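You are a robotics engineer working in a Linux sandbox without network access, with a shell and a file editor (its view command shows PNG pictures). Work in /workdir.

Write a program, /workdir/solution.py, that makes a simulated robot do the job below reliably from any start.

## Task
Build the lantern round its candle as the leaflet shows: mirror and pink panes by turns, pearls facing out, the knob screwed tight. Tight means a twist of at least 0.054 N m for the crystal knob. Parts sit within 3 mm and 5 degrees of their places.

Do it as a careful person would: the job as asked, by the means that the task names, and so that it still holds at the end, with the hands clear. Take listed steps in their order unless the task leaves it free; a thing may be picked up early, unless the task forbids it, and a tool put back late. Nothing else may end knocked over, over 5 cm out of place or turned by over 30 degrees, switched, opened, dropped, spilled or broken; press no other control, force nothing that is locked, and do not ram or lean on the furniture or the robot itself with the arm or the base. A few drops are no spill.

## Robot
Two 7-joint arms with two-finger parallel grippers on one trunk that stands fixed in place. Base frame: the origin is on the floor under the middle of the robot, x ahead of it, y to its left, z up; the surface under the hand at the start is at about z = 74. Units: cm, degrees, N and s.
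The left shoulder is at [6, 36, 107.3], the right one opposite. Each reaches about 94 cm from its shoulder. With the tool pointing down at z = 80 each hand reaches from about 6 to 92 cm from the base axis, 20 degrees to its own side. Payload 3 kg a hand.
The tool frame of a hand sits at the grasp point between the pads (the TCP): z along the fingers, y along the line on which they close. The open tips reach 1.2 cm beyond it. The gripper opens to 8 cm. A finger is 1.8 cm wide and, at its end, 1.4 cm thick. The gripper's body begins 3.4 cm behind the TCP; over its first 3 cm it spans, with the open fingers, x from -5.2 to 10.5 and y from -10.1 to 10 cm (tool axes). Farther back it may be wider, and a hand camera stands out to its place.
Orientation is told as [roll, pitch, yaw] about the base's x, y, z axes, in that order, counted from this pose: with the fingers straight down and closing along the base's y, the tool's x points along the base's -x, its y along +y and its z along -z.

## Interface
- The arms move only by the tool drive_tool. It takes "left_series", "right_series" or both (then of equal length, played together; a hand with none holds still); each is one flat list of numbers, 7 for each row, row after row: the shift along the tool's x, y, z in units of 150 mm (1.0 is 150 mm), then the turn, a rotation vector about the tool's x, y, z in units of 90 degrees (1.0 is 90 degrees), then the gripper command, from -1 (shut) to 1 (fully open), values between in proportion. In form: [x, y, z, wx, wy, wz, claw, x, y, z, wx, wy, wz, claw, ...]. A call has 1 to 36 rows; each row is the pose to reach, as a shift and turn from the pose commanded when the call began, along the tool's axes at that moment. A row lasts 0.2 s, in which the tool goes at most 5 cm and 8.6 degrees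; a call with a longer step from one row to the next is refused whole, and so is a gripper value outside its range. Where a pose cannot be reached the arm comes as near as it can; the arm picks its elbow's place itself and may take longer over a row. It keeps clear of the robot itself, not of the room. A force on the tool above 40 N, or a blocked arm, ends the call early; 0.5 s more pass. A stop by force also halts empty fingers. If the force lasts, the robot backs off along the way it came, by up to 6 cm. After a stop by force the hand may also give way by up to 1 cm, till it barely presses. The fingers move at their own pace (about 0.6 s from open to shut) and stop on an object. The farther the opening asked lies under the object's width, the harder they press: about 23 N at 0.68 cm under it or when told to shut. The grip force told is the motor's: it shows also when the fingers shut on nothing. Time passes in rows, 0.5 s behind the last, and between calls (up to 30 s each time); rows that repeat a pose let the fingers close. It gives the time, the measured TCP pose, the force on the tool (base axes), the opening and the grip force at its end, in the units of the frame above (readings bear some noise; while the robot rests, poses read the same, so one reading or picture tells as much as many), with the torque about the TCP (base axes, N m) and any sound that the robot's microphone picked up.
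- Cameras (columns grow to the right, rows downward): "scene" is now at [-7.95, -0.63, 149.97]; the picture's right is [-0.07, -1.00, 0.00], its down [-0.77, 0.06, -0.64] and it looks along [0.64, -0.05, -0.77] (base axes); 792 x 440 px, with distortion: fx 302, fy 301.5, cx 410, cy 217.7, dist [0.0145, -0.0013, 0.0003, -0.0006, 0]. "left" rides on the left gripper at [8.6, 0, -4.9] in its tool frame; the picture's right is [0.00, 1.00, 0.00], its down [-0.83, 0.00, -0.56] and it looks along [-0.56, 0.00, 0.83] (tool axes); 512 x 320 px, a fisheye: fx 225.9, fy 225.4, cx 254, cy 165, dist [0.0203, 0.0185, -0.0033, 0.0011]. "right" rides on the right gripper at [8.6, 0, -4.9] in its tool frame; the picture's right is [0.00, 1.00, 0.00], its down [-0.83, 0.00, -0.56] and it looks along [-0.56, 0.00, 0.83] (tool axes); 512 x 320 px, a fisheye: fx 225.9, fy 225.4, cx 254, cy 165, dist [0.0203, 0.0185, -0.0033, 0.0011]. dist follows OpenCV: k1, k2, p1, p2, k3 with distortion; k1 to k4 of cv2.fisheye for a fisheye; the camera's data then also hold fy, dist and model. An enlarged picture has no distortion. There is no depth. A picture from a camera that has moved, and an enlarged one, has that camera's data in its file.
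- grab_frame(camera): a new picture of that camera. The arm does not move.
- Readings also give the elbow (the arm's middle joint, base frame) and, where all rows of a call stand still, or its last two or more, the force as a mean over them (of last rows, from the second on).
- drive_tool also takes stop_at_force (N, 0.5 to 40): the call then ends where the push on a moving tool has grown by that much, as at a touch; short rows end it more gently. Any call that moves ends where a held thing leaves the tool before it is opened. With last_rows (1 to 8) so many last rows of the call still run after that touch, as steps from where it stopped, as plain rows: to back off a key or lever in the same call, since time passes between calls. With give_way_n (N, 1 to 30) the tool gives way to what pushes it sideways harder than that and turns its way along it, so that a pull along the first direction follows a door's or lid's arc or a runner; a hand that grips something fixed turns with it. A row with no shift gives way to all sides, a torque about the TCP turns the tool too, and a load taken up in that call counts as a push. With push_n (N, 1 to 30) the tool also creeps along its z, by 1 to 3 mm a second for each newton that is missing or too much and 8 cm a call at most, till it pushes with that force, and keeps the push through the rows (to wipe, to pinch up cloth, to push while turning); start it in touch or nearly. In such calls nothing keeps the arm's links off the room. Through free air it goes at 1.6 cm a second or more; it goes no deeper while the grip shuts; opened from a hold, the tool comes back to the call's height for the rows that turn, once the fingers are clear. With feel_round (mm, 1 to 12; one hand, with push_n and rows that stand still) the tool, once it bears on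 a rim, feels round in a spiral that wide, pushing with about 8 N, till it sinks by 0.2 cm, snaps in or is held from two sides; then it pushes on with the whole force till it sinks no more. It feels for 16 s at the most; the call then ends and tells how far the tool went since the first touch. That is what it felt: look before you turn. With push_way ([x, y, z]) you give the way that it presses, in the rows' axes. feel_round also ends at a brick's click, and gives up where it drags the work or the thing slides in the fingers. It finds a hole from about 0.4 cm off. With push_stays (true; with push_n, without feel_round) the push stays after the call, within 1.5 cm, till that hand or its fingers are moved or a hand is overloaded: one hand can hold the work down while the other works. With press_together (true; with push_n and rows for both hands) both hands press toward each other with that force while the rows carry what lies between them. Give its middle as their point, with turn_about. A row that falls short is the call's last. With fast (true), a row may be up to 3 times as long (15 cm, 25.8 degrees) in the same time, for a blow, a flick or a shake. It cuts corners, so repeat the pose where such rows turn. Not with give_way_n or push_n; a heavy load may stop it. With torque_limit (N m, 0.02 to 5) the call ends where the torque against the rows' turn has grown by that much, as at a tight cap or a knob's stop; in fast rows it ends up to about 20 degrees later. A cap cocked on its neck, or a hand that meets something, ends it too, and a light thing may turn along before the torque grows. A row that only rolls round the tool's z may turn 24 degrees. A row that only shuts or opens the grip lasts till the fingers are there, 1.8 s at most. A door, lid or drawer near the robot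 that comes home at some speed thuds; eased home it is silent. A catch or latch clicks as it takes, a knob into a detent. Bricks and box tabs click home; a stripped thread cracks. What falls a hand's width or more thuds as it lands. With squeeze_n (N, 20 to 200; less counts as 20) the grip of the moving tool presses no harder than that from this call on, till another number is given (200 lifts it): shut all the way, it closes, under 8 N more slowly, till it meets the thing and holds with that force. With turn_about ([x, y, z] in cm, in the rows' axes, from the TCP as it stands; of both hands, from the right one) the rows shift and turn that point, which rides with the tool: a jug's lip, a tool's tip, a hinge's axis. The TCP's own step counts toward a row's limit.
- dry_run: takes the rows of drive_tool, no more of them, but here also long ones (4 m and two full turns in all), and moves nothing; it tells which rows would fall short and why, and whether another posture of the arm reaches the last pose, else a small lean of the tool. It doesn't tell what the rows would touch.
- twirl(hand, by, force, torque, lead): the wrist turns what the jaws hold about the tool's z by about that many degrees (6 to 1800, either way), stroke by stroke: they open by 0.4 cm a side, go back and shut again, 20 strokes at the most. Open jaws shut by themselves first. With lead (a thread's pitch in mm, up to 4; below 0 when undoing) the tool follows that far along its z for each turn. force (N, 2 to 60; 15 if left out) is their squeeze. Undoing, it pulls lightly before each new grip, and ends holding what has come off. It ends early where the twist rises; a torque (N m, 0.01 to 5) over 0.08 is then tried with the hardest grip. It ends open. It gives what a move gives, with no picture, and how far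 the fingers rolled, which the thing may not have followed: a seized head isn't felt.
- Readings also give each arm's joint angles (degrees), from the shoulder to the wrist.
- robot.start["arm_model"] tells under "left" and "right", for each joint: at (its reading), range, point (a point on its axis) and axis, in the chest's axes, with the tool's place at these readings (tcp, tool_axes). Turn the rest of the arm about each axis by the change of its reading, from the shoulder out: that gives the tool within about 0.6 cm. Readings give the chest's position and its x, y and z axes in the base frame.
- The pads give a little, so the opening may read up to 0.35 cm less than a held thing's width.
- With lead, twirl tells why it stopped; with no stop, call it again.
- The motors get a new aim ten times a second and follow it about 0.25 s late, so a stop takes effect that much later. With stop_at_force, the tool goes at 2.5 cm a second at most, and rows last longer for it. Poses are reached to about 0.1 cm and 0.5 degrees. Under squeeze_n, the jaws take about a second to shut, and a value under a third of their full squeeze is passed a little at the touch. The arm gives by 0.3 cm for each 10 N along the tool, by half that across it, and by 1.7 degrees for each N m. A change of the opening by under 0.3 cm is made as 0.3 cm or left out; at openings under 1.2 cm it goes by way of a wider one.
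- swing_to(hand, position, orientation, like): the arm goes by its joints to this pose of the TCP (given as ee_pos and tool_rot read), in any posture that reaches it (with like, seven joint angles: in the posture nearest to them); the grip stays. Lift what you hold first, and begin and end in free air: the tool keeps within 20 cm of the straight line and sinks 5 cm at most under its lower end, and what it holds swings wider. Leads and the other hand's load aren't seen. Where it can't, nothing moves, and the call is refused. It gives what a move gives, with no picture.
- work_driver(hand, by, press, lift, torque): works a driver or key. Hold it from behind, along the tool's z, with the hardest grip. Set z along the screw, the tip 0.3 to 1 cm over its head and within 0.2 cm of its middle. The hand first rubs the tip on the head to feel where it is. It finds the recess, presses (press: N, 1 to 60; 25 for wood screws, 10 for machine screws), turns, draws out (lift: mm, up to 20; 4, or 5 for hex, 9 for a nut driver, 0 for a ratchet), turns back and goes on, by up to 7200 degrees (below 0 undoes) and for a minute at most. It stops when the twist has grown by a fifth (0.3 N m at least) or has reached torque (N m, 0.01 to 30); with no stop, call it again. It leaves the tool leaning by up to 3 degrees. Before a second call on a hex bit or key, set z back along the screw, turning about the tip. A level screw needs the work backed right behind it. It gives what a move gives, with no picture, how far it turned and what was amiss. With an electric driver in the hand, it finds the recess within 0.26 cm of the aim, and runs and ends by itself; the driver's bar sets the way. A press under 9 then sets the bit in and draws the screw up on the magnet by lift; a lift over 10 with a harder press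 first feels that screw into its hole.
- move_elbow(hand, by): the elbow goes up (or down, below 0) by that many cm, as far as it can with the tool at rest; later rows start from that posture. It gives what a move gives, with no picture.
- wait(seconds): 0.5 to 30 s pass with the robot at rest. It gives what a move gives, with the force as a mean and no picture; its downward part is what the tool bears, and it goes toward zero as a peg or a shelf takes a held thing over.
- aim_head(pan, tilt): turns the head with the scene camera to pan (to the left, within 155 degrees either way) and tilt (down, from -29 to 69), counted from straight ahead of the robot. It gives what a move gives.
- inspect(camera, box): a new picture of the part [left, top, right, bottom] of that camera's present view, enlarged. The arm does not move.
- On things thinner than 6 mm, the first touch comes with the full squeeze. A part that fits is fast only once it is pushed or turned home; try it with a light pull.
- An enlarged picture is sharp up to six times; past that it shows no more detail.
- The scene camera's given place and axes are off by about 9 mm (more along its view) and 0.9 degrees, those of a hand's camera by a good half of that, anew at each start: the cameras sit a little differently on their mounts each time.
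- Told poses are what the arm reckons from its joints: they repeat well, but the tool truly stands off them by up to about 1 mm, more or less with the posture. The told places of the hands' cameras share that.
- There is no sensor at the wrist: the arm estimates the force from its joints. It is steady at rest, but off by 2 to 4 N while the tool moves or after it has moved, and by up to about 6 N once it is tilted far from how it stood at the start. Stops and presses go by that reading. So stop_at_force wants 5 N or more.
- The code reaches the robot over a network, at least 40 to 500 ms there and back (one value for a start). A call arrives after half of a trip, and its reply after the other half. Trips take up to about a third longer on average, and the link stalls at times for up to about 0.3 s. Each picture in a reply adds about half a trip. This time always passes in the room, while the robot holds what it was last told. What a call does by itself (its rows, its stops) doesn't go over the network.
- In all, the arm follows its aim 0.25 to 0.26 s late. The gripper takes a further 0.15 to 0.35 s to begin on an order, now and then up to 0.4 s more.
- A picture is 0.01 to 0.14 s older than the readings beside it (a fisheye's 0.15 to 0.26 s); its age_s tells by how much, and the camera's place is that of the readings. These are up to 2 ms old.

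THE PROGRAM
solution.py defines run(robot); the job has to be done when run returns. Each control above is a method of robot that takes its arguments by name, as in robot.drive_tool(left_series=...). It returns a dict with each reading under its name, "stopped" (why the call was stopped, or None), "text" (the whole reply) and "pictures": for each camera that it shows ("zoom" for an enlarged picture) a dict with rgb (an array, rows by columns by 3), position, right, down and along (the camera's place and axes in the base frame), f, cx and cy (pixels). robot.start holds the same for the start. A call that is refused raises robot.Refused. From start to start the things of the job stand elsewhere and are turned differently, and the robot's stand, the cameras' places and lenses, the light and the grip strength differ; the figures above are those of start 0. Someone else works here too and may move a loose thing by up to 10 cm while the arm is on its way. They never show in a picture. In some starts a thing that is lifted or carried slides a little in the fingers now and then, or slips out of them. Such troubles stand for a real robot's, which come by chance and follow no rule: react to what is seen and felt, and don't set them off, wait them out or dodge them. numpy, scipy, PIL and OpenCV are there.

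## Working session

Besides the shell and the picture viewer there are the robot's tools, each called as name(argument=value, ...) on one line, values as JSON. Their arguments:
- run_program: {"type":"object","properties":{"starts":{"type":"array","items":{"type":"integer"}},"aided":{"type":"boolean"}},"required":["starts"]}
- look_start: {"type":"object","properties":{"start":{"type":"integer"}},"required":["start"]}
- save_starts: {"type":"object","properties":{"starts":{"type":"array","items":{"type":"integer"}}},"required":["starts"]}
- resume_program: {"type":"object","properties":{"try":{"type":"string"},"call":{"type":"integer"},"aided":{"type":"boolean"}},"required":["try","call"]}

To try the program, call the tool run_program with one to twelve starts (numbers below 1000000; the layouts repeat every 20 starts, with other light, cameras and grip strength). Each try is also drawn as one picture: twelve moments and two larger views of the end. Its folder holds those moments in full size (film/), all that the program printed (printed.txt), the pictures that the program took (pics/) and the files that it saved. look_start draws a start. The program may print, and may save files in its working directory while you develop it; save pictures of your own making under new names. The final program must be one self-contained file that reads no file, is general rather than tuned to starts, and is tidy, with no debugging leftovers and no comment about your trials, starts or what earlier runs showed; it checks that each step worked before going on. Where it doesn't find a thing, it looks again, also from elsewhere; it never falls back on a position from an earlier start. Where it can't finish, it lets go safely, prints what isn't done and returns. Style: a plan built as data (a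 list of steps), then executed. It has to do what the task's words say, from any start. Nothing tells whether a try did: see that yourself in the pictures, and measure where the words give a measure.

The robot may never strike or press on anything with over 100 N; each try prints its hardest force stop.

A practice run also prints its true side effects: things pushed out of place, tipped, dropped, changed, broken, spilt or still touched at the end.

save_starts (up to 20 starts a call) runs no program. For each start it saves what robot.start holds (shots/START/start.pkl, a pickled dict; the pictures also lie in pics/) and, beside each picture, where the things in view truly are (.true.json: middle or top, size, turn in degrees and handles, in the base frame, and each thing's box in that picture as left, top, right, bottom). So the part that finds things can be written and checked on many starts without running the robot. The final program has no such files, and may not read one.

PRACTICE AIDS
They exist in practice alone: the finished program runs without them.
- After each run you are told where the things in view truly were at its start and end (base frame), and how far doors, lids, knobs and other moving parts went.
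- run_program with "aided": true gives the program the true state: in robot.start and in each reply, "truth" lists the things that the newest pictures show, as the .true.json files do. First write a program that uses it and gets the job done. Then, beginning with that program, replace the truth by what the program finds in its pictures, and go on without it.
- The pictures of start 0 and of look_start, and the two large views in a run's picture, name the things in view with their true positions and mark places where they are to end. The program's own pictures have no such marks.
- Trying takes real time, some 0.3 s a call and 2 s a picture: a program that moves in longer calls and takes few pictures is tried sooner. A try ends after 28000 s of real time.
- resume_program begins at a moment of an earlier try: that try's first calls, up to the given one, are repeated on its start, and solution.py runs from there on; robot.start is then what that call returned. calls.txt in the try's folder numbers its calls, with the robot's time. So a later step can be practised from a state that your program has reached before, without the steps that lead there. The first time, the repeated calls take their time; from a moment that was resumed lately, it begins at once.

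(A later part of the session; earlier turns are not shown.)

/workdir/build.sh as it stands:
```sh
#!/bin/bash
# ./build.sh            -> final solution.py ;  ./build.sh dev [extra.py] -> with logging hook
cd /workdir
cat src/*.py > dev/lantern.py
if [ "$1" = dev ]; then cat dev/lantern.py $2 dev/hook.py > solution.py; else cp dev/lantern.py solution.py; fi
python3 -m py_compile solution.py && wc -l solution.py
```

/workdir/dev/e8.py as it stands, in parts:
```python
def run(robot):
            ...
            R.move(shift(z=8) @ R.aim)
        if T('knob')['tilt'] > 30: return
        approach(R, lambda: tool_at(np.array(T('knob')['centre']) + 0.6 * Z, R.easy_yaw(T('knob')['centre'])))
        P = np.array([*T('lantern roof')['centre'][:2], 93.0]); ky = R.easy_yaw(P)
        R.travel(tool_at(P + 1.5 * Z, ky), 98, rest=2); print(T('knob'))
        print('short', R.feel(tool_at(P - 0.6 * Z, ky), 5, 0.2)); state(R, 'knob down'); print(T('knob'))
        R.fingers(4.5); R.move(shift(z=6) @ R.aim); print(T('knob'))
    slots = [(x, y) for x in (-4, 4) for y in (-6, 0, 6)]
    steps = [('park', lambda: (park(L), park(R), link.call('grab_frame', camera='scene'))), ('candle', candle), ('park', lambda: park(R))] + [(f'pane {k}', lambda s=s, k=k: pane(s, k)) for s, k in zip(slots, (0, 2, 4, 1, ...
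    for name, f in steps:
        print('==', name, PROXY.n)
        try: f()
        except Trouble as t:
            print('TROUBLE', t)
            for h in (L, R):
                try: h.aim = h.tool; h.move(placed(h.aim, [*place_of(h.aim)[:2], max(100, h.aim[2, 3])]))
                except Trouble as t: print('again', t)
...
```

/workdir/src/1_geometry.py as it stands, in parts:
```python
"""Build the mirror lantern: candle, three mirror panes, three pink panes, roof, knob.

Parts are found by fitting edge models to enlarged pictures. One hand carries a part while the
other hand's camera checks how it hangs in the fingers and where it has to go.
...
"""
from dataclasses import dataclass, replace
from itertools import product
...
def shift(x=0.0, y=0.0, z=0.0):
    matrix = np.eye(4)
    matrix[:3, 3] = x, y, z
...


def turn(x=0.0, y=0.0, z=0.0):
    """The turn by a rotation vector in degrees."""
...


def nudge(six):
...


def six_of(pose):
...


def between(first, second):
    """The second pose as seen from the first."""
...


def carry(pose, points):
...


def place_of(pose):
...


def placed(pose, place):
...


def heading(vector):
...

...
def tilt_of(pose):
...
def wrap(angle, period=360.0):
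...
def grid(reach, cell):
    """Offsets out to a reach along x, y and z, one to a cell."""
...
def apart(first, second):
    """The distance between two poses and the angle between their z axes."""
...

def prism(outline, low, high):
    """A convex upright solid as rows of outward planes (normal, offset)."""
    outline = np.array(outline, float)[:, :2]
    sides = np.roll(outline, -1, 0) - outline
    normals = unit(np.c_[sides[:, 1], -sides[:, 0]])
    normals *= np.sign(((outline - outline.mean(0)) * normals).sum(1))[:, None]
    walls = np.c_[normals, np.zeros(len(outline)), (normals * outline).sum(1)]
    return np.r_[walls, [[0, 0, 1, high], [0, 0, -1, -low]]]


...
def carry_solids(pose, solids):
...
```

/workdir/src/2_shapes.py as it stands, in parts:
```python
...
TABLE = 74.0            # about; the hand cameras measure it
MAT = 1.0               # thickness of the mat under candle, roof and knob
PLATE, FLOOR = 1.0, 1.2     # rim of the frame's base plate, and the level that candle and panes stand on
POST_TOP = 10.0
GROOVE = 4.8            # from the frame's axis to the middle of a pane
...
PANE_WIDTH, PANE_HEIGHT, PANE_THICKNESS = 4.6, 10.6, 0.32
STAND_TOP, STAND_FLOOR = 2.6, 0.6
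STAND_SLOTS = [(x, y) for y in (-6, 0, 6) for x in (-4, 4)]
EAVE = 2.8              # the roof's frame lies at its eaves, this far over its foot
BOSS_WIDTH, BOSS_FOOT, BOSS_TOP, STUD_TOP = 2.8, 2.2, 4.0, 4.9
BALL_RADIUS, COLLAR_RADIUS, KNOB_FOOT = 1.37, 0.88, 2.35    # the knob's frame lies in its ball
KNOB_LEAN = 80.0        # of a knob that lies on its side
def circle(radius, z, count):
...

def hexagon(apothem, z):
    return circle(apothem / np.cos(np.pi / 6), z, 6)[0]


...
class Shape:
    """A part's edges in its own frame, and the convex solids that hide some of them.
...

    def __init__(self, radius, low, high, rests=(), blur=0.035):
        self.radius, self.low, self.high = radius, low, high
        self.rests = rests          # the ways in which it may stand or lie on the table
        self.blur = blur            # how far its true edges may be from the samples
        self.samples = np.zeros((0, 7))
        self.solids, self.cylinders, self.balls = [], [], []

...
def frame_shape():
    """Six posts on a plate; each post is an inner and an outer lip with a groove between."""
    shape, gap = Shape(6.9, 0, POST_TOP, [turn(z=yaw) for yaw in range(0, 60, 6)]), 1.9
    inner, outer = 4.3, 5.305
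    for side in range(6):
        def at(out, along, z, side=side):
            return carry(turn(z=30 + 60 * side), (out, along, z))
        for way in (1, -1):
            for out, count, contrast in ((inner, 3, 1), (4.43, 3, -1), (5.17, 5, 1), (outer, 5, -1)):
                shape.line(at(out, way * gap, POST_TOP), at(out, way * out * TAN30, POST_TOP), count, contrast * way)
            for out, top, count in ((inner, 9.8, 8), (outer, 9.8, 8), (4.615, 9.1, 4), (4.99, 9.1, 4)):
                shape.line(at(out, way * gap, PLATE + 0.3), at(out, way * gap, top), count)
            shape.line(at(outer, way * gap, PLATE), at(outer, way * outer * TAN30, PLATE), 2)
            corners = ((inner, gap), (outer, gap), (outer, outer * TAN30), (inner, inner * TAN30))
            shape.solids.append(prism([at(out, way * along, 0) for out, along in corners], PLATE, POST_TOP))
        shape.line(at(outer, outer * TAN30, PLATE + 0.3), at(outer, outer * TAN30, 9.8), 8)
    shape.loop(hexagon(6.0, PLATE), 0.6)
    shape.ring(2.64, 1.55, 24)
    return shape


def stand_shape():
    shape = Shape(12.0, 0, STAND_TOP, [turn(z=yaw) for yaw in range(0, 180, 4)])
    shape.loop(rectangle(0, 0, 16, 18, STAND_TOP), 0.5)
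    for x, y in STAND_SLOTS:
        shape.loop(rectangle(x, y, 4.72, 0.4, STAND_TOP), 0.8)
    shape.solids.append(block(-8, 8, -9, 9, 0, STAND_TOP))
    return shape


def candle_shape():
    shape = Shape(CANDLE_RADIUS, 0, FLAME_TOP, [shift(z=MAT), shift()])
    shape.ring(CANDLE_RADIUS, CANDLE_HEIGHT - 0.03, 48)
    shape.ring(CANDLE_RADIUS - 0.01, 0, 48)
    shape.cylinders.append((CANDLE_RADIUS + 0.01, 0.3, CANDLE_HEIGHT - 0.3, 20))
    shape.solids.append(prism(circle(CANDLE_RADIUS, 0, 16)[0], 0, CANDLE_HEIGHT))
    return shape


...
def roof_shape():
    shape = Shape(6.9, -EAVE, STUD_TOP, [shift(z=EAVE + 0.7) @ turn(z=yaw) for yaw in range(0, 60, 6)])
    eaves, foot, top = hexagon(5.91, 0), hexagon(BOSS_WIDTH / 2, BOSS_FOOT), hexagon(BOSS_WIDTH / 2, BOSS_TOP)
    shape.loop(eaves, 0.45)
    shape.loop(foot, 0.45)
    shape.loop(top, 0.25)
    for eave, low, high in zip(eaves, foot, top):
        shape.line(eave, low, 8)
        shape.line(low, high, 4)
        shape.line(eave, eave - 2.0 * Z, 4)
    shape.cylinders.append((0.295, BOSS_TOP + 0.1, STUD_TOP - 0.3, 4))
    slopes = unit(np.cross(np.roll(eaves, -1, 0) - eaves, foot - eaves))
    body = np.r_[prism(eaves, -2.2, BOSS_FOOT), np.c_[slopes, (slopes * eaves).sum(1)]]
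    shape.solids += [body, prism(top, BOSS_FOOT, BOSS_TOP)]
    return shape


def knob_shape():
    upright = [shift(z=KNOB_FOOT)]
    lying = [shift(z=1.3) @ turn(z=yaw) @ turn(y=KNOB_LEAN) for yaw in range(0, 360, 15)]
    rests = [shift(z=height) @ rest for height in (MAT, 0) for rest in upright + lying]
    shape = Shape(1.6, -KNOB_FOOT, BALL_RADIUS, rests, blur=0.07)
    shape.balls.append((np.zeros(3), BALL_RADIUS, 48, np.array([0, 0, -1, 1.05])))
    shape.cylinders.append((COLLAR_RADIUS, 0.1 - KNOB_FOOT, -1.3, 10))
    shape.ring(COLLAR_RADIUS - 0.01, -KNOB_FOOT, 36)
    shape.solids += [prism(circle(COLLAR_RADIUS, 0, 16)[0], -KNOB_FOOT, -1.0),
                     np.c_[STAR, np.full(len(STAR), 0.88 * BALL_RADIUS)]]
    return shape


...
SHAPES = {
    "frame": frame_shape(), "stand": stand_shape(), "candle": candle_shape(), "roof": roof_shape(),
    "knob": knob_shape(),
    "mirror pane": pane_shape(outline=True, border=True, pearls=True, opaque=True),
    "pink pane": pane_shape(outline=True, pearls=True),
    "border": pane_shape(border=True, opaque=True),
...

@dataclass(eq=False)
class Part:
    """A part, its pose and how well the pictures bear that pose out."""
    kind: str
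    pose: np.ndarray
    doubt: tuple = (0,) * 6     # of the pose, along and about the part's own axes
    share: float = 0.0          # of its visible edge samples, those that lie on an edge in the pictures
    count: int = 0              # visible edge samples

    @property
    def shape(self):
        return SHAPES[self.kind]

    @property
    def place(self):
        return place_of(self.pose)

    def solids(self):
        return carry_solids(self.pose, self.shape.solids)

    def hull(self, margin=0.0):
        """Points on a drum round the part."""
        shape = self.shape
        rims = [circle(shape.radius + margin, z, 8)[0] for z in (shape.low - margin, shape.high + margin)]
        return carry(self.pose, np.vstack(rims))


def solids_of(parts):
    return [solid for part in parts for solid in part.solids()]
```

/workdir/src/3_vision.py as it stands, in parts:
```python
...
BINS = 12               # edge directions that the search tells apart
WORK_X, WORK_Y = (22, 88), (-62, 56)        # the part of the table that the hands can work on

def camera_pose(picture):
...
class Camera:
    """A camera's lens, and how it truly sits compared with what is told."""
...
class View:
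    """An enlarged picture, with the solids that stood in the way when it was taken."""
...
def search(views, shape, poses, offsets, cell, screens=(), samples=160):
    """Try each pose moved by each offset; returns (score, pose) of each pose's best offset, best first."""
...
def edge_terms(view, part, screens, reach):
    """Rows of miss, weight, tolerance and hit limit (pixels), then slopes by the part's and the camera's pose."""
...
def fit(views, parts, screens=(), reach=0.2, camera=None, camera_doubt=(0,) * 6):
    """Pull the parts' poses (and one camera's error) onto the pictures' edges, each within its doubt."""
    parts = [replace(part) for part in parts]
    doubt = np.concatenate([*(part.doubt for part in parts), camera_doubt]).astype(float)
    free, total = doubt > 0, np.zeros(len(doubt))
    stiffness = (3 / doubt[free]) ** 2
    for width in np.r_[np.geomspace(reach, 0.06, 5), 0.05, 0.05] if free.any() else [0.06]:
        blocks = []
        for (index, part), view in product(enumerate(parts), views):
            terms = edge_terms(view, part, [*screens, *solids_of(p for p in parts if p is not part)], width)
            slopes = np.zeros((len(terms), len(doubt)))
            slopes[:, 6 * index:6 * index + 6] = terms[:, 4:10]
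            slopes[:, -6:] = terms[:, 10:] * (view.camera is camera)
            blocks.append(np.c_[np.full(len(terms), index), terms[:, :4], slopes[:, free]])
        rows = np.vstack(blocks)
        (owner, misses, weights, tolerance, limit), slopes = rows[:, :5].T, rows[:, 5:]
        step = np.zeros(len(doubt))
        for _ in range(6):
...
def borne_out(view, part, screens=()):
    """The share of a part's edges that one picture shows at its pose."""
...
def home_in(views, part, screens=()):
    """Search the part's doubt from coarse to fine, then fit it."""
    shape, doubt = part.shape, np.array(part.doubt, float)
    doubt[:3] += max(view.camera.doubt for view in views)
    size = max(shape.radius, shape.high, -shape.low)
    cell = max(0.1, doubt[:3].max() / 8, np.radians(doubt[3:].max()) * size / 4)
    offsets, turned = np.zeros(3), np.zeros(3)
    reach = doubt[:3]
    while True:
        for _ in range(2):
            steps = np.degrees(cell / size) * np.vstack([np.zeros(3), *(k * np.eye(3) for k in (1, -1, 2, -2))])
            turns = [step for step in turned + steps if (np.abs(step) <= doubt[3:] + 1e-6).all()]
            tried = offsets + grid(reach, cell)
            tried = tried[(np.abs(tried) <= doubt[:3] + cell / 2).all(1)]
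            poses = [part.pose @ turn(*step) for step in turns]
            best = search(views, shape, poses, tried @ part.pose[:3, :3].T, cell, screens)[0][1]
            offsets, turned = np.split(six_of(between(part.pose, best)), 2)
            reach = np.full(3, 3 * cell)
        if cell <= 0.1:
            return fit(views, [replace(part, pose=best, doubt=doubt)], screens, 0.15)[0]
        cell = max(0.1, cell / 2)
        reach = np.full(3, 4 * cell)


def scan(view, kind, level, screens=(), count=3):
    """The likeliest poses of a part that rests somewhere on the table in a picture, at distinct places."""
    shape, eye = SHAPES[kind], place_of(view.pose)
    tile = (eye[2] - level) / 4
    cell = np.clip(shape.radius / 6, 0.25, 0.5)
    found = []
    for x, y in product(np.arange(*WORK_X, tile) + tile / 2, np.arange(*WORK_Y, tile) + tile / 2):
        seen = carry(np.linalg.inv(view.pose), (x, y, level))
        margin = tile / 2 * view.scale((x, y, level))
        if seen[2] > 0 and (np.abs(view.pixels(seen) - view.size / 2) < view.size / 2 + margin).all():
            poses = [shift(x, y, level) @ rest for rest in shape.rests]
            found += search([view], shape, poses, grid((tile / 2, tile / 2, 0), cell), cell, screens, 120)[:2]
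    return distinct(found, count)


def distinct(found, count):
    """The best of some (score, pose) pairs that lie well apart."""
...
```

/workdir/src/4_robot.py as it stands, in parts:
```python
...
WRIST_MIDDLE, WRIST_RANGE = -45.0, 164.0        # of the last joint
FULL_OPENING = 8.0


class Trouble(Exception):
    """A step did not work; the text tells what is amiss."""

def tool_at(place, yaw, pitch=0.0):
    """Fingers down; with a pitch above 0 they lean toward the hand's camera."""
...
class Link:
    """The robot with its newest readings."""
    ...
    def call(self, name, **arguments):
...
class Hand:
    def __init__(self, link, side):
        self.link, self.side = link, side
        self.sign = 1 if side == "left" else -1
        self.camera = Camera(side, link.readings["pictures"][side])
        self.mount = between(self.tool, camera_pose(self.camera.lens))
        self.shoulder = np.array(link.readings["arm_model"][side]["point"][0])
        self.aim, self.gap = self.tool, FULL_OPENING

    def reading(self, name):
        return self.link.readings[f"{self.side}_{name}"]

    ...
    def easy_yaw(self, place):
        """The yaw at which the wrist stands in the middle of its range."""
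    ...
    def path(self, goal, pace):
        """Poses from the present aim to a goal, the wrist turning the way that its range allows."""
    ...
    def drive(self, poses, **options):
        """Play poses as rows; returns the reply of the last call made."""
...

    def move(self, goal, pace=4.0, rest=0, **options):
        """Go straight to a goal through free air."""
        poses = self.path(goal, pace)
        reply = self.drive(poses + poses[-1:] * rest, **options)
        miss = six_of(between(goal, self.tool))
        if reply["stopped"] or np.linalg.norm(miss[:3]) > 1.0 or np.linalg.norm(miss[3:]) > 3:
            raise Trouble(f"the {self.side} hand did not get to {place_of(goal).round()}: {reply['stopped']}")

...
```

```bash
cd /workdir && python3 - <<'E'
import re
def sub(f,a,b,n=1):
    s=open(f).read(); assert s.count(a)>=1,(f,a); open(f,'w').write(s.replace(a,b) if n==0 else s.replace(a,b,n))
g='src/1_geometry.py'
sub(g,'from dataclasses import dataclass, replace','from copy import copy\nfrom dataclasses import dataclass, replace')
sub(g,'''def prism(''','''def span(first, second):
    """The distance between two places as seen from above."""
    return np.linalg.norm((np.asarray(first) - second)[..., :2], axis=-1)


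def prism(''')
s='src/2_shapes.py'
sub(s,'''    def __init__(self, radius, low, high, rests=(), blur=0.035):
        self.radius, self.low, self.high = radius, low, high
        self.rests = rests          # the ways in which it may stand or lie on the table
''','''    def __init__(self, radius, low, high, rests=(), slack=(0, 0, 0), blur=0.035):
        self.radius, self.low, self.high = radius, low, high
        self.rests = rests          # the ways in which it may stand or lie on the table
        self.slack = slack          # how far its height, tilt and yaw may be from the nearest of those
''')
sub(s,'''    shape, gap = Shape(6.9, 0, POST_TOP, [turn(z=yaw) for yaw in range(0, 60, 6)]), 1.9
    inner, outer = 4.3, 5.305''','''    shape = Shape(6.9, 0, POST_TOP, [turn(z=yaw) for yaw in range(0, 60, 6)], (0.1, 0, 5))
    inner, outer, gap = 4.3, 5.305, 1.9''')
sub(s,'for yaw in range(0, 180, 4)])','for yaw in range(0, 180, 4)], (0.1, 0, 4))')
sub(s,'[shift(z=MAT), shift()])','[shift(z=MAT), shift()], (0.3, 0, 0))')
sub(s,'''    shape = Shape(6.9, -EAVE, STUD_TOP, [shift(z=EAVE + 0.7) @ turn(z=yaw) for yaw in range(0, 60, 6)])''',
'''    rests = [shift(z=EAVE + 0.6 * MAT) @ turn(z=yaw) for yaw in range(0, 60, 6)]
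    shape = Shape(6.9, -EAVE, STUD_TOP, rests, (0.8, 11, 5))''')
sub(s,'rests, blur=0.07)','rests, (0.25, 0, 12), blur=0.07)')
t=open(s).read(); t=t[:t.index('@dataclass(eq=False)')]
t+='''@dataclass(eq=False)
class Part:
    """A part, its pose and how well the pictures bear that pose out."""
    kind: str
    pose: np.ndarray
    doubt: tuple = (0,) * 6     # of the pose, along and about the part's own axes
    riders: tuple = ()          # the parts that sit in or on it, with poses in its own frame
    share: float = 0.0          # of its visible edge samples, those that lie on an edge in the pictures
    count: int = 0              # visible edge samples

    @property
    def shape(self):
        return SHAPES[self.kind]

    @property
    def place(self):
        return place_of(self.pose)

    def carried(self, pose):
        return replace(self, pose=pose @ self.pose)

    def cargo(self):
        return [rider.carried(self.pose) for rider in self.riders]

    def solids(self):
        return carry_solids(self.pose, self.shape.solids) + solids_of(self.cargo())

    def hull(self, margin=0.0):
        """Points on a drum round the part."""
        shape = self.shape
        return carry(self.pose, drum(shape.radius + margin, shape.low - margin, shape.high + margin))

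    def room(self, points):
        """How near the nearest of some points comes to the part or to its riders."""
        gaps = np.maximum(span(points, self.place) - self.shape.radius, points[:, 2] - self.hull()[:, 2].max())
        return min([gaps.min(), *(rider.room(points) for rider in self.cargo())])

    def loosened(self, aside, slack=None):
        """The part with the doubt of one that may have slid so far over the table."""
        up, tilt, yaw = self.shape.slack if slack is None else slack
        doubt = np.array([(aside, aside, up), (tilt, tilt, yaw)]) ** 2 @ self.pose[:3, :3] ** 2
        return replace(self, doubt=np.sqrt(doubt).ravel().round(3))


def solids_of(parts):
    return [solid for part in parts for solid in part.solids()]


'''
open(s,'w').write(t)
sub(s,'''def hexagon(''','''def drum(radius, *heights):
    return np.vstack([circle(radius, z, 8)[0] for z in heights])


def hexagon(''')
v='src/3_vision.py'
sub(v,'''            terms = edge_terms(view, part, [*screens, *solids_of(p for p in parts if p is not part)], width)''',
'''            terms = edge_terms(view, part, [*screens, *solids_of(others[index])], width)''')
sub(v,'''        blocks = []
''','''        others = [part.cargo() + parts[:index] + parts[index + 1:] for index, part in enumerate(parts)]
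        blocks = []
''')
sub(v,'''            best = search(views, shape, poses, tried @ part.pose[:3, :3].T, cell, screens)[0][1]''',
'''            best = search(views, shape, poses, tried @ part.pose[:3, :3].T, cell, covers)[0][1]''')
sub(v,'''    reach = doubt[:3]
''','''    reach, covers = doubt[:3], [*screens, *solids_of(part.cargo())]
''')
sub(v,'''def scan(''','''def identify(views, kind, place, screens=()):
    """The pose of a part that rests near a place on the table, in whichever way fits the pictures best."""
    shape = SHAPES[kind]
    poses = [shift(*place) @ rest for rest in shape.rests]
    found = search(views, shape, poses, grid((2, 2, 0), 0.25), 0.25, screens)
    parts = [home_in(views, Part(kind, pose).loosened(0.6), screens) for _, pose in found[:3]]
    return max(parts, key=lambda part: part.share)


def measure_camera(camera, views, frames, level, level_doubt):
    """Find the camera's error from the poses at which several of its pictures show the frame."""
    seen = [between(view.pose, frame.pose) for view, frame in zip(views, frames)]
    start = shift(*frames[0].place[:2], level) @ turn(z=heading(frames[0].pose[:, 0]))

    def standing(guess):
        return start @ shift(*guess[6:9]) @ turn(z=guess[9])

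    def misses(guess):
        poses = [view.told @ nudge(guess[:6]) @ pose for view, pose in zip(views, seen)]
        offsets = [six_of(between(standing(guess), pose)) / np.repeat((0.05, 0.3), 3) for pose in poses]
        return np.r_[np.ravel(offsets), guess[:6], guess[8] / level_doubt]

    guess = least_squares(misses, np.zeros(10), loss="soft_l1").x
    camera.error = nudge(guess[:6])
    frame = replace(frames[0], pose=standing(guess)).loosened(1, (level_doubt / 5, 0, 2))
    return fit(views, [frame], reach=0.15, camera=camera, camera_doubt=(1,) * 6)[0]


def scan(''')
r='src/4_robot.py'
t=open(r).read()
t=t[:t.index('    def move(self')]+'''    def move(self, goal, pace=4.0, rest=0, leeway=1.0):
        """Go straight to a goal through free air."""
        poses = self.path(goal, pace)
        reply = self.drive(poses + poses[-1:] * rest)
        self.aim = self.aim @ nudge(0.3 * six_of(between(self.aim, self.tool)))
        miss = six_of(between(goal, self.tool))
        if reply["stopped"] or np.linalg.norm(miss[:3]) > leeway or np.linalg.norm(miss[3:]) > 3 * leeway:
            why = reply["stopped"] or "it is out of reach"
            raise Trouble(f"the {self.side} hand did not get to {place_of(goal).round()}: {why}")

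    def feel(self, goal, enough, pace=0.5):
        """Go toward a goal till the tool is near enough or bears on something; returns how far short it is."""
        short = np.inf
        for _ in range(5):
            self.drive(self.path(goal, pace), stop_at_force=TOUCH)
            before, short = short, np.linalg.norm(place_of(goal) - place_of(self.tool))
            if short < enough or before - short < 0.1:
                break
        return short

    def travel(self, goal, height, rest=0, leeway=1.0):
        """Rise to a safe height, cross over there and come down on the goal."""
        here, there = place_of(self.aim), place_of(goal)
        if here[2] < height - 0.5:
            self.move(placed(self.aim, [*here[:2], height]), leeway=5)
        if there[2] < height - 0.5:
            self.move(placed(goal, [*there[:2], height]), leeway=leeway)
        self.move(goal, rest=rest, leeway=leeway)

    def fingers(self, gap):
        """Set the opening; 0 grips as hard as the hand can."""
        self.gap = min(gap, FULL_OPENING)
        self.drive([self.aim] * 3)

    def viewpoint(self, target, distance, yaw, pitch=0.0, angle=26.0):
        """The tool pose whose camera sees a target at an angle from the fingers' direction."""
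        sight = np.array([-np.sin(np.radians(angle)), 0, np.cos(np.radians(angle))])
        return tool_at(target, yaw, pitch) @ shift(*-place_of(self.mount) - distance * sight)

    def look(self, points, screens):
        """An enlarged picture of some points, taken once the arm has come to rest."""
        for _ in range(5):
            before = self.tool
            self.link.call("wait", seconds=0.5)
            if np.abs(six_of(between(before, self.tool)) / np.repeat((0.025, 0.15), 3)).max() < 1:
                break
        box = self.camera.box(self.tool @ self.mount, points)
        picture = self.link.call("inspect", camera=self.side, box=box)["pictures"]["zoom"]
        return View(picture, self.camera, screens)


'''
t=t.replace('''        self.aim, self.gap = self.tool, FULL_OPENING
''','''        self.aim, self.gap = self.tool, FULL_OPENING
        self.load = None            # the part in the fingers, with its pose in the tool frame
        self.source = None          # the tool's pose when it took that part
''')
t=t.replace('''FULL_OPENING = 8.0
''','''FULL_OPENING = 8.0
TOUCH = 7.0             # the force at which a feeling move stops
HAND_HULL = np.vstack([[(x, y, z) for x in (-5.2, 3) for y in range(-10, 11, 5) for z in (-3.4, -10)],
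                       [(10.5, y, z) for y in (-3, 3) for z in (-3.4, -8)], drum(8, -16, -23, -30)])
''')
open(r,'w').write(t)
E
cat > src/5_job.py <<'E'
# ------------------------------------------------------------------ the job

CRUISE = 26.0           # height over the table at which the fingers cross it
SIGHT = 35.0            # from a hand's camera to what it looks for
KNOB_SEAT = shift(z=BOSS_TOP + KNOB_FOOT)       # on the roof, screwed down
THREAD, THREAD_PITCH = 0.6, 0.1                 # how far the knob screws down, in all and in one turn
TIGHT = 0.054           # N m
# Wrist turns (from the middle of its range, toward straight ahead) and pitches for measuring a camera.
CAMERA_POSES = [(90, -20), (45, 0), (0, -20), (0, 18), (-80, 10)]
# The share of its edges that has to show before a thing counts as seen.
ENOUGH = {"frame": 0.45, "stand": 0.5, "candle": 0.5, "roof": 0.5, "knob": 0.55, "mirror pane": 0.3,
          "pink pane": 0.2}


@dataclass(frozen=True)
class Handling:
    """How one kind of part is taken and put in."""
    grips: list         # tool poses in the part's own frame
    period: int         # it looks the same after a turn by this much
    width: float        # between the pads
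    gap: float          # the opening with which the fingers come down round it
    sway: tuple         # how far it may hang off its grip, along and about its own axes
    slide: float        # how far it can slide down and still be held
    hover: float        # height over its seat at which it is measured
    seated: float       # it is home when it stops no higher than this over its seat


PANE = Handling([tool_at((0, 0, 3.7), yaw) for yaw in (0, 180)], 360, 0.3, 2.5, (0.3, 0.1, 0.3, 1, 3, 1), 2.8, 13.5, 2.2)
HANDLING = {
    "candle": Handling([tool_at((0, 0, 6.05), 0)], 15, 4.45, 6.5, (0.3, 0.15, 0.3, 1, 3, 0), 2.2, 13.0, 0.25),
    "mirror pane": PANE, "pink pane": PANE,
    "roof": Handling([tool_at((0, 0, 3.55), 0)], 60, 2.8, 5.0, (0.4, 0.15, 0.3, 2, 6, 2), 1.2, 6.0, 0.3),
    "knob": Handling([tool_at((0, 0, 0.1), 0)], 15, 2.7, 4.6, (0.3, 0.15, 0.3, 4, 4, 0), 0.8, 2.2, 0.2),
}
# A lying knob is gripped high to be moved, and aslant to be stood up; both in a level frame at its ball.
HIGH_GRIPS = [tool_at((0, 0, 0.75), yaw) for yaw in (0, 180)]
SLANT_GRIP = tool_at((0, 0, 0), 180, -22) @ shift(z=-0.45)
STOOD_LEAN = 6.0        # the knob is let go leaning this much, so that the palm stays off the table


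class Job:
    def __init__(self, robot):
        self.link = Link(robot)
        self.hands = [Hand(self.link, side) for side in ("left", "right")]
        self.level = TABLE
        self.leads = {}         # kind -> the place where the head saw its like
        self.things = {}        # kind -> the part on the table, as a hand's camera last saw it
        self.clearing = None    # the place that the candle has left free
        self.let_go = False     # whether the present part may have been left in the lantern

    # ---- keeping track

    @property
    def frame(self):
        return self.things["frame"]

    @property
    def cruise(self):
        return self.level + CRUISE

    def other(self, hand):
        return self.hands[hand is self.hands[0]]

    def loaded(self):
        return next((hand for hand in self.hands if hand.load), None)

    def hand_for(self, place):
        """The hand on that side of the lantern."""
        return self.hands[place[1] < (self.frame.place[1] if "frame" in self.things else 0)]

    def others(self, kind):
        return [part for part in self.things.values() if part.kind != kind]

    def effort(self, hand, tool, kind):
        """What speaks against a tool pose: a wrist far turned, or the hand near other things."""
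        strain = hand.strain(tool)
        room = min(part.room(carry(tool, HAND_HULL)) for part in self.others(kind))
        return strain ** 2 / 100 + 1000 * (strain > WRIST_RANGE - 10) + 6 * max(0, 8 - room) ** 2

    # ---- looking

    def park(self, hand):
        if not hand.load:
            hand.gap = FULL_OPENING
        hand.travel(tool_at((42, hand.sign * 50, self.level + 34), 0), self.cruise, leeway=5)

    def make_room(self, hand, place):
        if span(place_of(self.other(hand).tool), place) < 34:
            self.park(self.other(hand))

    def look(self, hand, points):
        return hand.look(points, [solid for each in self.hands for solid in each.solids()])

    def look_from(self, hand, part, turned, pitch=0.0, distance=SIGHT, margin=2.0):
        """A picture of a part from above, with the wrist turned so far from the middle of its range."""
        target = part.hull().mean(0)
        self.make_room(hand, target)
        yaw = hand.easy_yaw(target) + hand.sign * turned
        hand.gap = FULL_OPENING
        hand.travel(hand.viewpoint(target, distance, yaw, pitch), self.cruise - 3, rest=1, leeway=5)
        return self.look(hand, part.hull(margin))

    def head_views(self):
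        """Enlarged pictures of the whole table from the head, with the hands out of the way."""
        for hand in self.hands:
            self.park(hand)
        self.link.call("aim_head", pan=-3, tilt=50)
        picture = self.link.call("grab_frame", camera="scene")["pictures"]["scene"]
        camera, views = Camera("scene", picture), []
        for y in np.linspace(WORK_Y[0], WORK_Y[1] - 56, 3):
            tile = list(product(WORK_X, (y, y + 56), (self.level, self.level + 12)))
            reply = self.link.call("inspect", camera="scene", box=camera.box(camera_pose(picture), tile))
            views.append(View(reply["pictures"]["zoom"], camera))
        return views

    def sightings(self, views, kind):
        found = [item for view in views for item in scan(view, kind, self.level, solids_of(self.others(kind)))]
        return [place_of(pose) for _, pose in distinct(found, 3)]

    def places_to_look(self, kind):
        """Where a thing was last seen, then where the head sees its like, then all over the table."""
        last = self.things[kind].place if kind in self.things else self.leads.get(kind, self.clearing)
        if last is not None:
            yield last
        yield from self.sightings(self.head_views(), kind)
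        yield from product((38, 62), range(-44, 45, 22), [self.level])

    def examine(self, hand, kind, place):
        """Look round a place; returns the thing if closer pictures bear it out."""
        screens = solids_of(self.others(kind))
        guess = Part(kind, shift(*place[:2], self.level) @ SHAPES[kind].rests[0])
        for _, pose in scan(self.look_from(hand, guess, 70, margin=13), kind, self.level, screens, 2):
            guess = Part(kind, pose)
            if all(span(guess.place, part.place) > 0.7 * part.shape.radius for part in self.others(kind)):
                turns = [70] if hand.camera.doubt else [70, -10]
                views = [self.look_from(hand, guess, turned) for turned in turns]
                part = identify(views, kind, (*guess.place[:2], self.level), screens)
                if part.share >= ENOUGH[kind]:
                    return part
        return None

    def find(self, kind, hand=None):
        for place in self.places_to_look(kind):
            free = self.other(self.loaded()) if self.loaded() else self.hand_for(place)
            part = self.examine(hand or free, kind, place)
            if part:
                self.things[kind] = self.recognised(part)
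                return self.things[kind]
        raise Trouble(f"the {kind} is nowhere to be seen")

    def recognised(self, part):
        """A frame that is found anew keeps what has been built into it."""
        if part.kind != "frame" or "frame" not in self.things:
            return part
        pose = min((part.pose @ turn(z=yaw) for yaw in range(0, 360, 60)),
                   key=lambda pose: abs(heading(between(self.frame.pose, pose)[:, 0])))
        return replace(self.frame, pose=pose)

    def watch(self, hand):
        """Put a hand beside the lantern, where its camera sees the other hand work, and check the frame."""
        for _ in range(2):
            target = self.frame.place + 12 * Z
            self.make_room(hand, target + 24 * hand.sign * Y)
            pose = hand.viewpoint(target, 38, -hand.sign * 75, -26, 34)
            if apart(pose, hand.tool)[0] > 1.5:
                hand.gap = FULL_OPENING
                hand.travel(pose, self.cruise, rest=1, leeway=5)
            frame = home_in([self.look(hand, self.frame.hull(2))], self.frame.loosened(1.5, (0.1, 0, 8)))
            if frame.share >= ENOUGH["frame"]:
                self.things["frame"] = frame
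                return
            self.find("frame", hand)
        raise Trouble("the frame cannot be seen from the side")

    def measure(self, hand, base, part):
        """Fit a part and what it goes on to a picture from each hand."""
        focus = np.r_[part.hull(1), base.hull(1) if base.kind == "frame" else carry(base.pose, drum(3.5, 1))]
        views = [self.look(each, focus) for each in (hand, self.other(hand))]
        views[1].camera = copy(views[1].camera)
        if hand.load:
            part = replace(part, pose=hand.tool @ hand.load.pose)
        base = home_in(views, base.loosened(0.8, (0.1, 0 if base.kind == "frame" else 2, 5)), part.solids())
        part = home_in(views, part, base.solids())
        return fit(views, [base, part], reach=0.12, camera=views[1].camera, camera_doubt=np.repeat((0.1, 0.2), 3))

    # ---- taking and putting

    def take(self, hand, part, grips, goals, guide=None):
        """Grip a part and lift it; the grip has to suit one of the poses that it will go to.

        The guide is the thing on the table by which the last correction is made: the part or its stand.
        """
        way, guide = HANDLING[part.kind], guide or part
        poses = [part.pose @ turn(z=yaw) for yaw in range(0, 360, way.period if tilt_of(part.pose) < 45 else 360)]
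        pose, grip = min(product(poses, grips), key=lambda pair: self.effort(hand, pair[0] @ pair[1], guide.kind)
                         + min(self.effort(hand, goal @ pair[1], guide.kind) for goal in goals))
        tool = between(guide.pose, pose @ grip)
        self.make_room(hand, part.place)
        hand.travel(placed(pose @ grip, [*part.place[:2], self.cruise]), self.cruise)
        hand.gap = way.gap
        for _ in range(3):
            hand.move(shift(z=4.5) @ guide.pose @ tool, rest=1)
            slack = (0, guide.shape.slack[1] / 4, guide.shape.slack[2])
            seen = home_in([self.look(hand, guide.hull(2))], guide.loosened(1.5, slack),
                           solids_of(self.others(guide.kind)))
            if seen.share < ENOUGH[guide.kind]:
                self.leads[guide.kind] = self.things.pop(guide.kind).place
                raise Trouble(f"the {guide.kind} is no longer where it was")
            moved, guide = apart(guide.pose @ tool, seen.pose @ tool)[0], seen
            self.things[guide.kind] = guide
            if moved < 0.4:
                break
        hand.move(shift(z=3.5) @ guide.pose @ tool, pace=1)
        if hand.feel(guide.pose @ tool, 0.3) > 0.5:
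            raise Trouble(f"the fingers met something over the {part.kind}")
        grip = between(guide.pose @ tool @ np.linalg.inv(grip), hand.tool)
        hand.fingers(0)
        hand.load, hand.source = Part(part.kind, np.linalg.inv(grip)), hand.tool
        if guide.kind == part.kind:
            self.leads[part.kind] = self.things.pop(part.kind).place
        self.check_grip(hand)
        hand.move(shift(z=3) @ hand.aim, pace=1.5)
        self.check_grip(hand)

    @staticmethod
    def check_grip(hand):
        width = HANDLING[hand.load.kind].width
        if not max(0.1, width - 0.35) < hand.opening < width + 0.3:
            kind, hand.load = hand.load.kind, None
            raise Trouble(f"the {kind} is not held as it should be")

    @staticmethod
    def release(hand):
        """Open a little and draw the fingers off."""
        hand.fingers(hand.opening + 1.3)
        hand.load = None
        hand.move(hand.aim @ shift(z=-3.5), pace=1.5)

    def put_down(self, hand, tool):
        """Set the load down on the table with the tool at about this pose."""
        clear = min(span(place_of(pose), self.frame.place) for pose in (hand.tool, tool)) > 21
        low = clear and hand.load.kind == "knob"
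        hand.travel(shift(z=3) @ tool, tool[2, 3] + 5 if low else self.cruise)
        hand.feel(shift(z=-0.3) @ tool, 0.5, pace=0.3)
        self.release(hand)

    def insert(self, hand, base, seats):
        """Measure the load over its seat on the frame or the roof, lower it there and let go."""
        kind, way, gripped = hand.load.kind, HANDLING[hand.load.kind], np.linalg.inv(hand.load.pose)
        seat = min(seats, key=lambda seat: hand.strain(base.pose @ seat @ gripped))
        deepest = base.pose @ seat @ gripped
        hand.travel(shift(z=way.hover) @ deepest, self.cruise, rest=1)
        for _ in range(4):
            self.check_grip(hand)
            base, held = self.measure_load(hand, base)
            goal = base.pose @ seat @ between(held.pose, hand.tool)
            over = placed(goal, [*place_of(goal)[:2], hand.tool[2, 3]])
            off, lean = apart(over, hand.tool)
            hand.move(over, pace=1, rest=1)
            if off < 0.3 and lean < 2:
                break
        else:
            raise Trouble(f"the {kind} does not keep still over its place")
        bottom = placed(goal, [*place_of(goal)[:2], deepest[2, 3] - 0.4])
        allowed = goal[2, 3] - bottom[2, 3] + way.seated
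        self.let_go = True
        short = hand.feel(bottom, min(allowed, goal[2, 3] - bottom[2, 3] + 0.3), pace=0.3 if kind == "knob" else 0.5)
        self.check_grip(hand)
        if short > allowed:
            raise Trouble(f"the {kind} stuck {short - allowed + way.seated:.1f} cm over its place")
        self.release(hand)
        hand.move(placed(hand.aim, place_of(over)))

    def measure_load(self, hand, base):
        way, load = HANDLING[hand.load.kind], hand.load
        hand.load = replace(load, pose=load.pose @ shift(z=-way.slide / 2))
        doubt = np.add(way.sway, (0, 0, way.slide / 2, 0, 0, 0))
        try:
            base, held = self.measure(hand, base, replace(hand.load.carried(hand.tool), doubt=doubt))
        finally:
            hand.load = load
        if base.share < ENOUGH[base.kind]:
            raise Trouble(f"the {base.kind} is no longer where it was")
        if held.share < ENOUGH[held.kind]:
            raise Trouble(f"the {held.kind} does not hang in the fingers as it should")
        if base.kind == "frame":
            self.things["frame"] = base
        return base, held

    def sits(self, hand, base, kind, seat):
        """Whether both cameras show a part within 3 mm and 5 degrees of its seat."""
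        base, part = self.measure(hand, base, Part(kind, base.pose @ seat, (0.3, 0.3, 0.8, 2, 2, 0)))
        off, lean = apart(part.pose, base.pose @ seat)
        return base.share >= ENOUGH[base.kind] and part.share >= ENOUGH[kind] and off < 0.3 and lean < 5

    def build_in(self, kind, seats, fetch):
        """Fetch a part, put it on one of its seats (in the frame's own frame) and see that it sits."""
        hand = self.loaded()
        if hand:
            self.watch(self.other(hand))
        else:
            hand = fetch([self.frame.pose @ seat for seat in seats])
        base = self.base_for(kind)
        seats_on_base = [between(base.pose, self.frame.pose @ seat) for seat in seats]
        self.insert(hand, base, seats_on_base)
        if not self.sits(hand, self.base_for(kind), kind, seats_on_base[0]):
            raise Trouble(f"the {kind} does not show in its place")
        self.things["frame"] = replace(self.frame, riders=(*self.frame.riders, Part(kind, seats[0])))

    def base_for(self, kind):
        return next(part for part in self.frame.cargo() if part.kind == "roof") if kind == "knob" else self.frame

    def fetch(self, part, goals, guide=None):
        hand = self.hand_for(part.place)
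        self.watch(self.other(hand))
        self.take(hand, part, HANDLING[part.kind].grips, goals, guide)
        return hand

    # ---- the steps

    def survey(self):
        views = self.head_views()
        for kind in ("frame", "stand", "candle", "roof"):
            self.leads[kind] = self.sightings(views, kind)[0]

    def calibrate(self, side):
        hand = next(hand for hand in self.hands if hand.side == side)
        frame, views, frames = self.find("frame", hand), [], []
        for turned, pitch in CAMERA_POSES:
            view = self.look_from(hand, frame, turned, pitch, distance=29, margin=3)
            seen = home_in([view], frame.loosened(0.5, (0.5, 2, 3)))
            if seen.share >= ENOUGH["frame"]:
                views, frames = views + [view], frames + [seen]
        if len(views) < 4:
            raise Trouble("too few pictures show the frame")
        level_doubt = 0.3 if self.other(hand).camera.doubt else 0.02
        frame = measure_camera(hand.camera, views, frames, self.level, level_doubt)
        if min(borne_out(view, frame) for view in views) < ENOUGH["frame"]:
            hand.camera.error = np.eye(4)
            raise Trouble("the pictures of the frame disagree")
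        self.things["frame"], self.level, hand.camera.doubt = frame, frame.place[2], 0

    def fit_candle(self):
        def fetch(goals):
            candle = self.find("candle")
            self.clearing = candle.place if self.clearing is None else self.clearing
            return self.fetch(candle, goals)
        self.build_in("candle", [shift(z=FLOOR) @ turn(z=yaw) for yaw in range(0, 360, 60)], fetch)

    def read_stand(self):
        """Find the stand and tell for each slot what pane is in it, and which way its pearls face."""
        stand = self.find("stand")
        hand = self.hand_for(stand.place)
        across = wrap(heading(stand.pose[:, 0]) - hand.easy_yaw(stand.place), 180) * hand.sign
        views = [self.look_from(hand, stand, across + turned, distance=33) for turned in (-20, 25, 70)]
        stand = home_in(views, stand.loosened(0.4))
        if stand.share < ENOUGH["stand"]:
            raise Trouble("the stand is no longer where it was")
        panes = [read_slot(views, stand, slot) for slot in STAND_SLOTS]
        self.things["stand"] = replace(stand, riders=tuple(pane for pane in panes if pane))

    def fit_pane(self, kind, side):
        def fetch(goals):
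            if "stand" not in self.things or all(pane.kind != kind for pane in self.things["stand"].riders):
                self.read_stand()
            stand = self.things["stand"]
            pane = next((pane for pane in stand.riders if pane.kind == kind), None)
            if pane is None:
                raise Trouble(f"no {kind} is left in the stand")
            hand = self.fetch(pane.carried(stand.pose), goals, stand)
            left = tuple(other for other in stand.riders if other is not pane)
            self.things["stand"] = replace(self.things["stand"], riders=left)
            return hand
        seat = turn(z=30 + 60 * side) @ shift(GROOVE, 0, FLOOR + PANE_HEIGHT / 2) @ turn(z=90)
        self.build_in(kind, [seat], fetch)

    def fit_roof(self):
        seats = [shift(z=ROOF_LEVEL) @ turn(z=yaw) for yaw in range(0, 360, 60)]
        self.build_in("roof", seats, lambda goals: self.fetch(self.find("roof"), goals))

    def upright_knob(self):
        """Find the knob; a lying one is laid ready on the clearing and stood up there."""
        hand, lying = self.hand_for(self.clearing), turn(y=KNOB_LEAN)
        standing = turn(y=STOOD_LEAN - KNOB_LEAN) @ SLANT_GRIP

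        def stood(place, yaw):
            return shift(*place[:2], self.clearing[2] + KNOB_FOOT + 0.05) @ turn(z=yaw) @ standing

        ball = self.clearing + 1.3 * Z
        best = min(range(0, 360, 10), key=lambda yaw: self.effort(hand, stood(ball, yaw), "knob")
                   + self.effort(hand, shift(*ball) @ turn(z=yaw) @ SLANT_GRIP, "knob"))
        ready = shift(*ball) @ turn(z=best) @ lying
        for _ in range(5):
            knob = self.find("knob")
            if tilt_of(knob.pose) < 45:
                return knob
            off, turned = apart(knob.pose, ready)
            if off < 2 and turned < 30:
                self.take(hand, knob, [between(lying, SLANT_GRIP)], [knob.pose])
                self.put_down(hand, stood(ball, heading(knob.pose[:, 2])))
            else:
                self.take(hand, knob, [between(lying, grip) for grip in HIGH_GRIPS], [ready])
                self.put_down(hand, ready @ np.linalg.inv(hand.load.pose))
            self.leads["knob"] = self.clearing
        raise Trouble("the knob does not stay upright")

    def fit_knob(self):
        seats = [shift(z=ROOF_LEVEL + THREAD) @ KNOB_SEAT @ turn(z=yaw) for yaw in range(0, 360, 30)]
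        self.build_in("knob", seats, lambda goals: self.fetch(self.upright_knob(), goals))

    def knob_height(self, hand):
        """Measure from above the knob on its stud; returns the roof and how far the knob is from its seat."""
        roof = self.base_for("knob")
        place = carry(roof.pose, place_of(KNOB_SEAT))
        hand.travel(tool_at(place + 4.5 * Z, hand.easy_yaw(place)), self.cruise - 3, rest=1)
        halfway = Part("knob", roof.pose @ KNOB_SEAT @ shift(z=THREAD / 2), (0.2, 0.2, 0.7, 3, 3, 0))
        roof, knob = self.measure(hand, roof, halfway)
        if roof.share < ENOUGH["roof"] or knob.share < ENOUGH["knob"]:
            raise Trouble("the knob does not show on its stud")
        return roof, between(roof.pose @ KNOB_SEAT, knob.pose)[2, 3]

    def tighten(self):
        hand = self.hand_for(self.clearing)
        self.watch(self.other(hand))
        hand.gap, stopped = HANDLING["knob"].gap, False
        for _ in range(8):
            roof, height = self.knob_height(hand)
            tool = placed(hand.aim, carry(roof.pose @ KNOB_SEAT, (0, 0, height + 0.1)))
            if hand.feel(tool, 0.3) > 0.5:
                raise Trouble("the fingers met something over the knob")
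            if stopped and height < 0.2 and self.resists(hand):
                return
            reply = self.link.call("twirl", hand=hand.side, by=1200, force=15, torque=1.3 * TIGHT,
                                   lead=10 * THREAD_PITCH)
            hand.aim, stopped = hand.tool, bool(reply["stopped"])
            hand.fingers(HANDLING["knob"].gap)
        raise Trouble("the knob does not come tight")

    def resists(self, hand):
        """Try the knob with a slow turn; whether it stands more than the twist that counts as tight."""
        hand.fingers(0)
        held = hand.opening > HANDLING["knob"].width - 0.5
        reply = hand.drive([hand.aim @ turn(z=angle) for angle in np.arange(0.5, 12, 0.5)], torque_limit=1.6 * TIGHT)
        hand.fingers(HANDLING["knob"].gap)
        return held and "torque" in (reply["stopped"] or "")

    def clear(self):
        for hand in self.hands:
            hand.move(placed(hand.aim, [*place_of(hand.aim)[:2], max(hand.aim[2, 3], self.cruise)]), leeway=5)
            self.park(hand)

    # ---- when a step fails

    def recover(self):
        """Get both hands up into free air; one without a sound grip opens first."""
        for hand in self.hands:
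            hand.aim = hand.tool
            try:
                if hand.load:
                    self.check_grip(hand)
            except Trouble:
                self.leads["stand"] = self.things.pop("stand").place if "stand" in self.things else self.leads["stand"]
            try:
                if not hand.load and hand.gap == 0:
                    hand.fingers(hand.opening + 1.4)
                if hand.aim[2, 3] < self.cruise - 5:
                    hand.move(placed(hand.aim, [*place_of(hand.aim)[:2], self.cruise]), pace=2, leeway=5)
            except Trouble as trouble:
                print(f"  {trouble}")

    def give_up(self):
        """Put back what is held and take the hands away."""
        try:
            if self.loaded():
                self.put_down(self.loaded(), self.loaded().source)
            self.clear()
        except Trouble as trouble:
            print(f"  {trouble}")


@dataclass(frozen=True)
class Step:
    text: str
    action: object
    arguments: tuple = ()
    tries: int = 5


PLAN = [
    Step("look the table over", Job.survey),
    Step("measure how the right camera sits", Job.calibrate, ("right",), 3),
    Step("measure how the left camera sits", Job.calibrate, ("left",), 3),
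    Step("stand the candle in the ring", Job.fit_candle),
    *(Step(f"slide a mirror pane into side {side + 1}", Job.fit_pane, ("mirror pane", side)) for side in (0, 2, 4)),
    *(Step(f"slide a pink pane into side {side + 1}", Job.fit_pane, ("pink pane", side)) for side in (1, 3, 5)),
    Step("put the roof on", Job.fit_roof),
    Step("set the knob on the stud", Job.fit_knob),
    Step("screw the knob tight", Job.tighten, (), 3),
    Step("take the hands away", Job.clear),
]


def perform(job, step):
    """Try a step till it has worked; returns whether it has."""
    for _ in range(step.tries):
        try:
            step.action(job, *step.arguments)
            return True
        except Trouble as trouble:
            print(f"  {step.text}: {trouble}")
            job.recover()
    return False


def run(robot):
    job = Job(robot)
    for index, step in enumerate(PLAN):
        if not perform(job, step):
            job.give_up()
            print("Not done: " + "; ".join(step.text for step in PLAN[index:]))
            return
        print(f"Done: {step.text}")
E
python3 - <<'E'
def sub(f,a,b):
    s=open(f).read(); assert a in s,(f,a); open(f,'w').write(s.replace(a,b,1))
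sub('/workdir/src/2_shapes.py',"EAVE = 2.8              # the roof's frame lies at its eaves, this far over its foot\n","EAVE = 2.8              # the roof's frame lies at its eaves, this far over its foot\nROOF_LEVEL = 12.0       # of the eaves, on the lantern\n")
sub('/workdir/src/3_vision.py','def measure_camera(','''def read_slot(views, stand, slot):
    """The pane in a slot of the stand, with its pose in the stand's frame; None if the slot is empty."""
    poses = [shift(*slot, STAND_FLOOR + PANE_HEIGHT / 2) @ turn(z=yaw) for yaw in (0, 180)]
    offsets = grid((0.1, 0.1, 0), 0.1) @ stand.pose[:3, :3].T

    def score(kind, pose):
        return search(views, SHAPES[kind], [stand.pose @ pose], offsets, 0.1)[0][0]

    pose = max(poses, key=lambda pose: score("pearls", pose))
    if score("border", pose) > BORDER_SCORE:
        return Part("mirror pane", pose)
    return Part("pink pane", pose) if score("pearls", pose) > PEARL_SCORE else None


def measure_camera(''')
sub('/workdir/src/3_vision.py','WORK_X, WORK_Y',"BORDER_SCORE, PEARL_SCORE = 0.15, 0.08      # what a mirror's dark border and a pane's pearls reach at least\nWORK_X, WORK_Y")
E
./build.sh dev; ls runs/005_start1/pics runs/006_start1/pics runs/004_start0/pics | head -60; ls runs/006_start1
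```

```text
1365 solution.py
runs/004_start0/pics:
000_left.json
000_left.png
000_right.json
000_right.png
000_scene.json
000_scene.png
004_zoom.json
004_zoom.png
005_zoom.json
005_zoom.png
006_zoom.json
006_zoom.png
008_zoom.json
008_zoom.png
012_zoom.json
012_zoom.png
013_zoom.json
013_zoom.png
014_zoom.json
014_zoom.png
015_zoom.json
015_zoom.png
020_zoom.json
020_zoom.png
021_zoom.json
021_zoom.png
022_zoom.json
022_zoom.png
023_zoom.json
023_zoom.png
028_zoom.json
028_zoom.png
029_zoom.json
029_zoom.png
030_zoom.json
030_zoom.png
032_zoom.json
032_zoom.png
036_zoom.json
036_zoom.png
037_zoom.json
037_zoom.png
038_zoom.json
038_zoom.png
039_zoom.json
039_zoom.png
044_zoom.json
044_zoom.png
045_zoom.json
045_zoom.png
046_zoom.json
046_zoom.png
047_zoom.json
047_zoom.png
052_zoom.json
052_zoom.png
057_zoom.json
057_zoom.png
062_zoom.json
calls.txt
film
film.png
pics
printed.txt
solution.py
```

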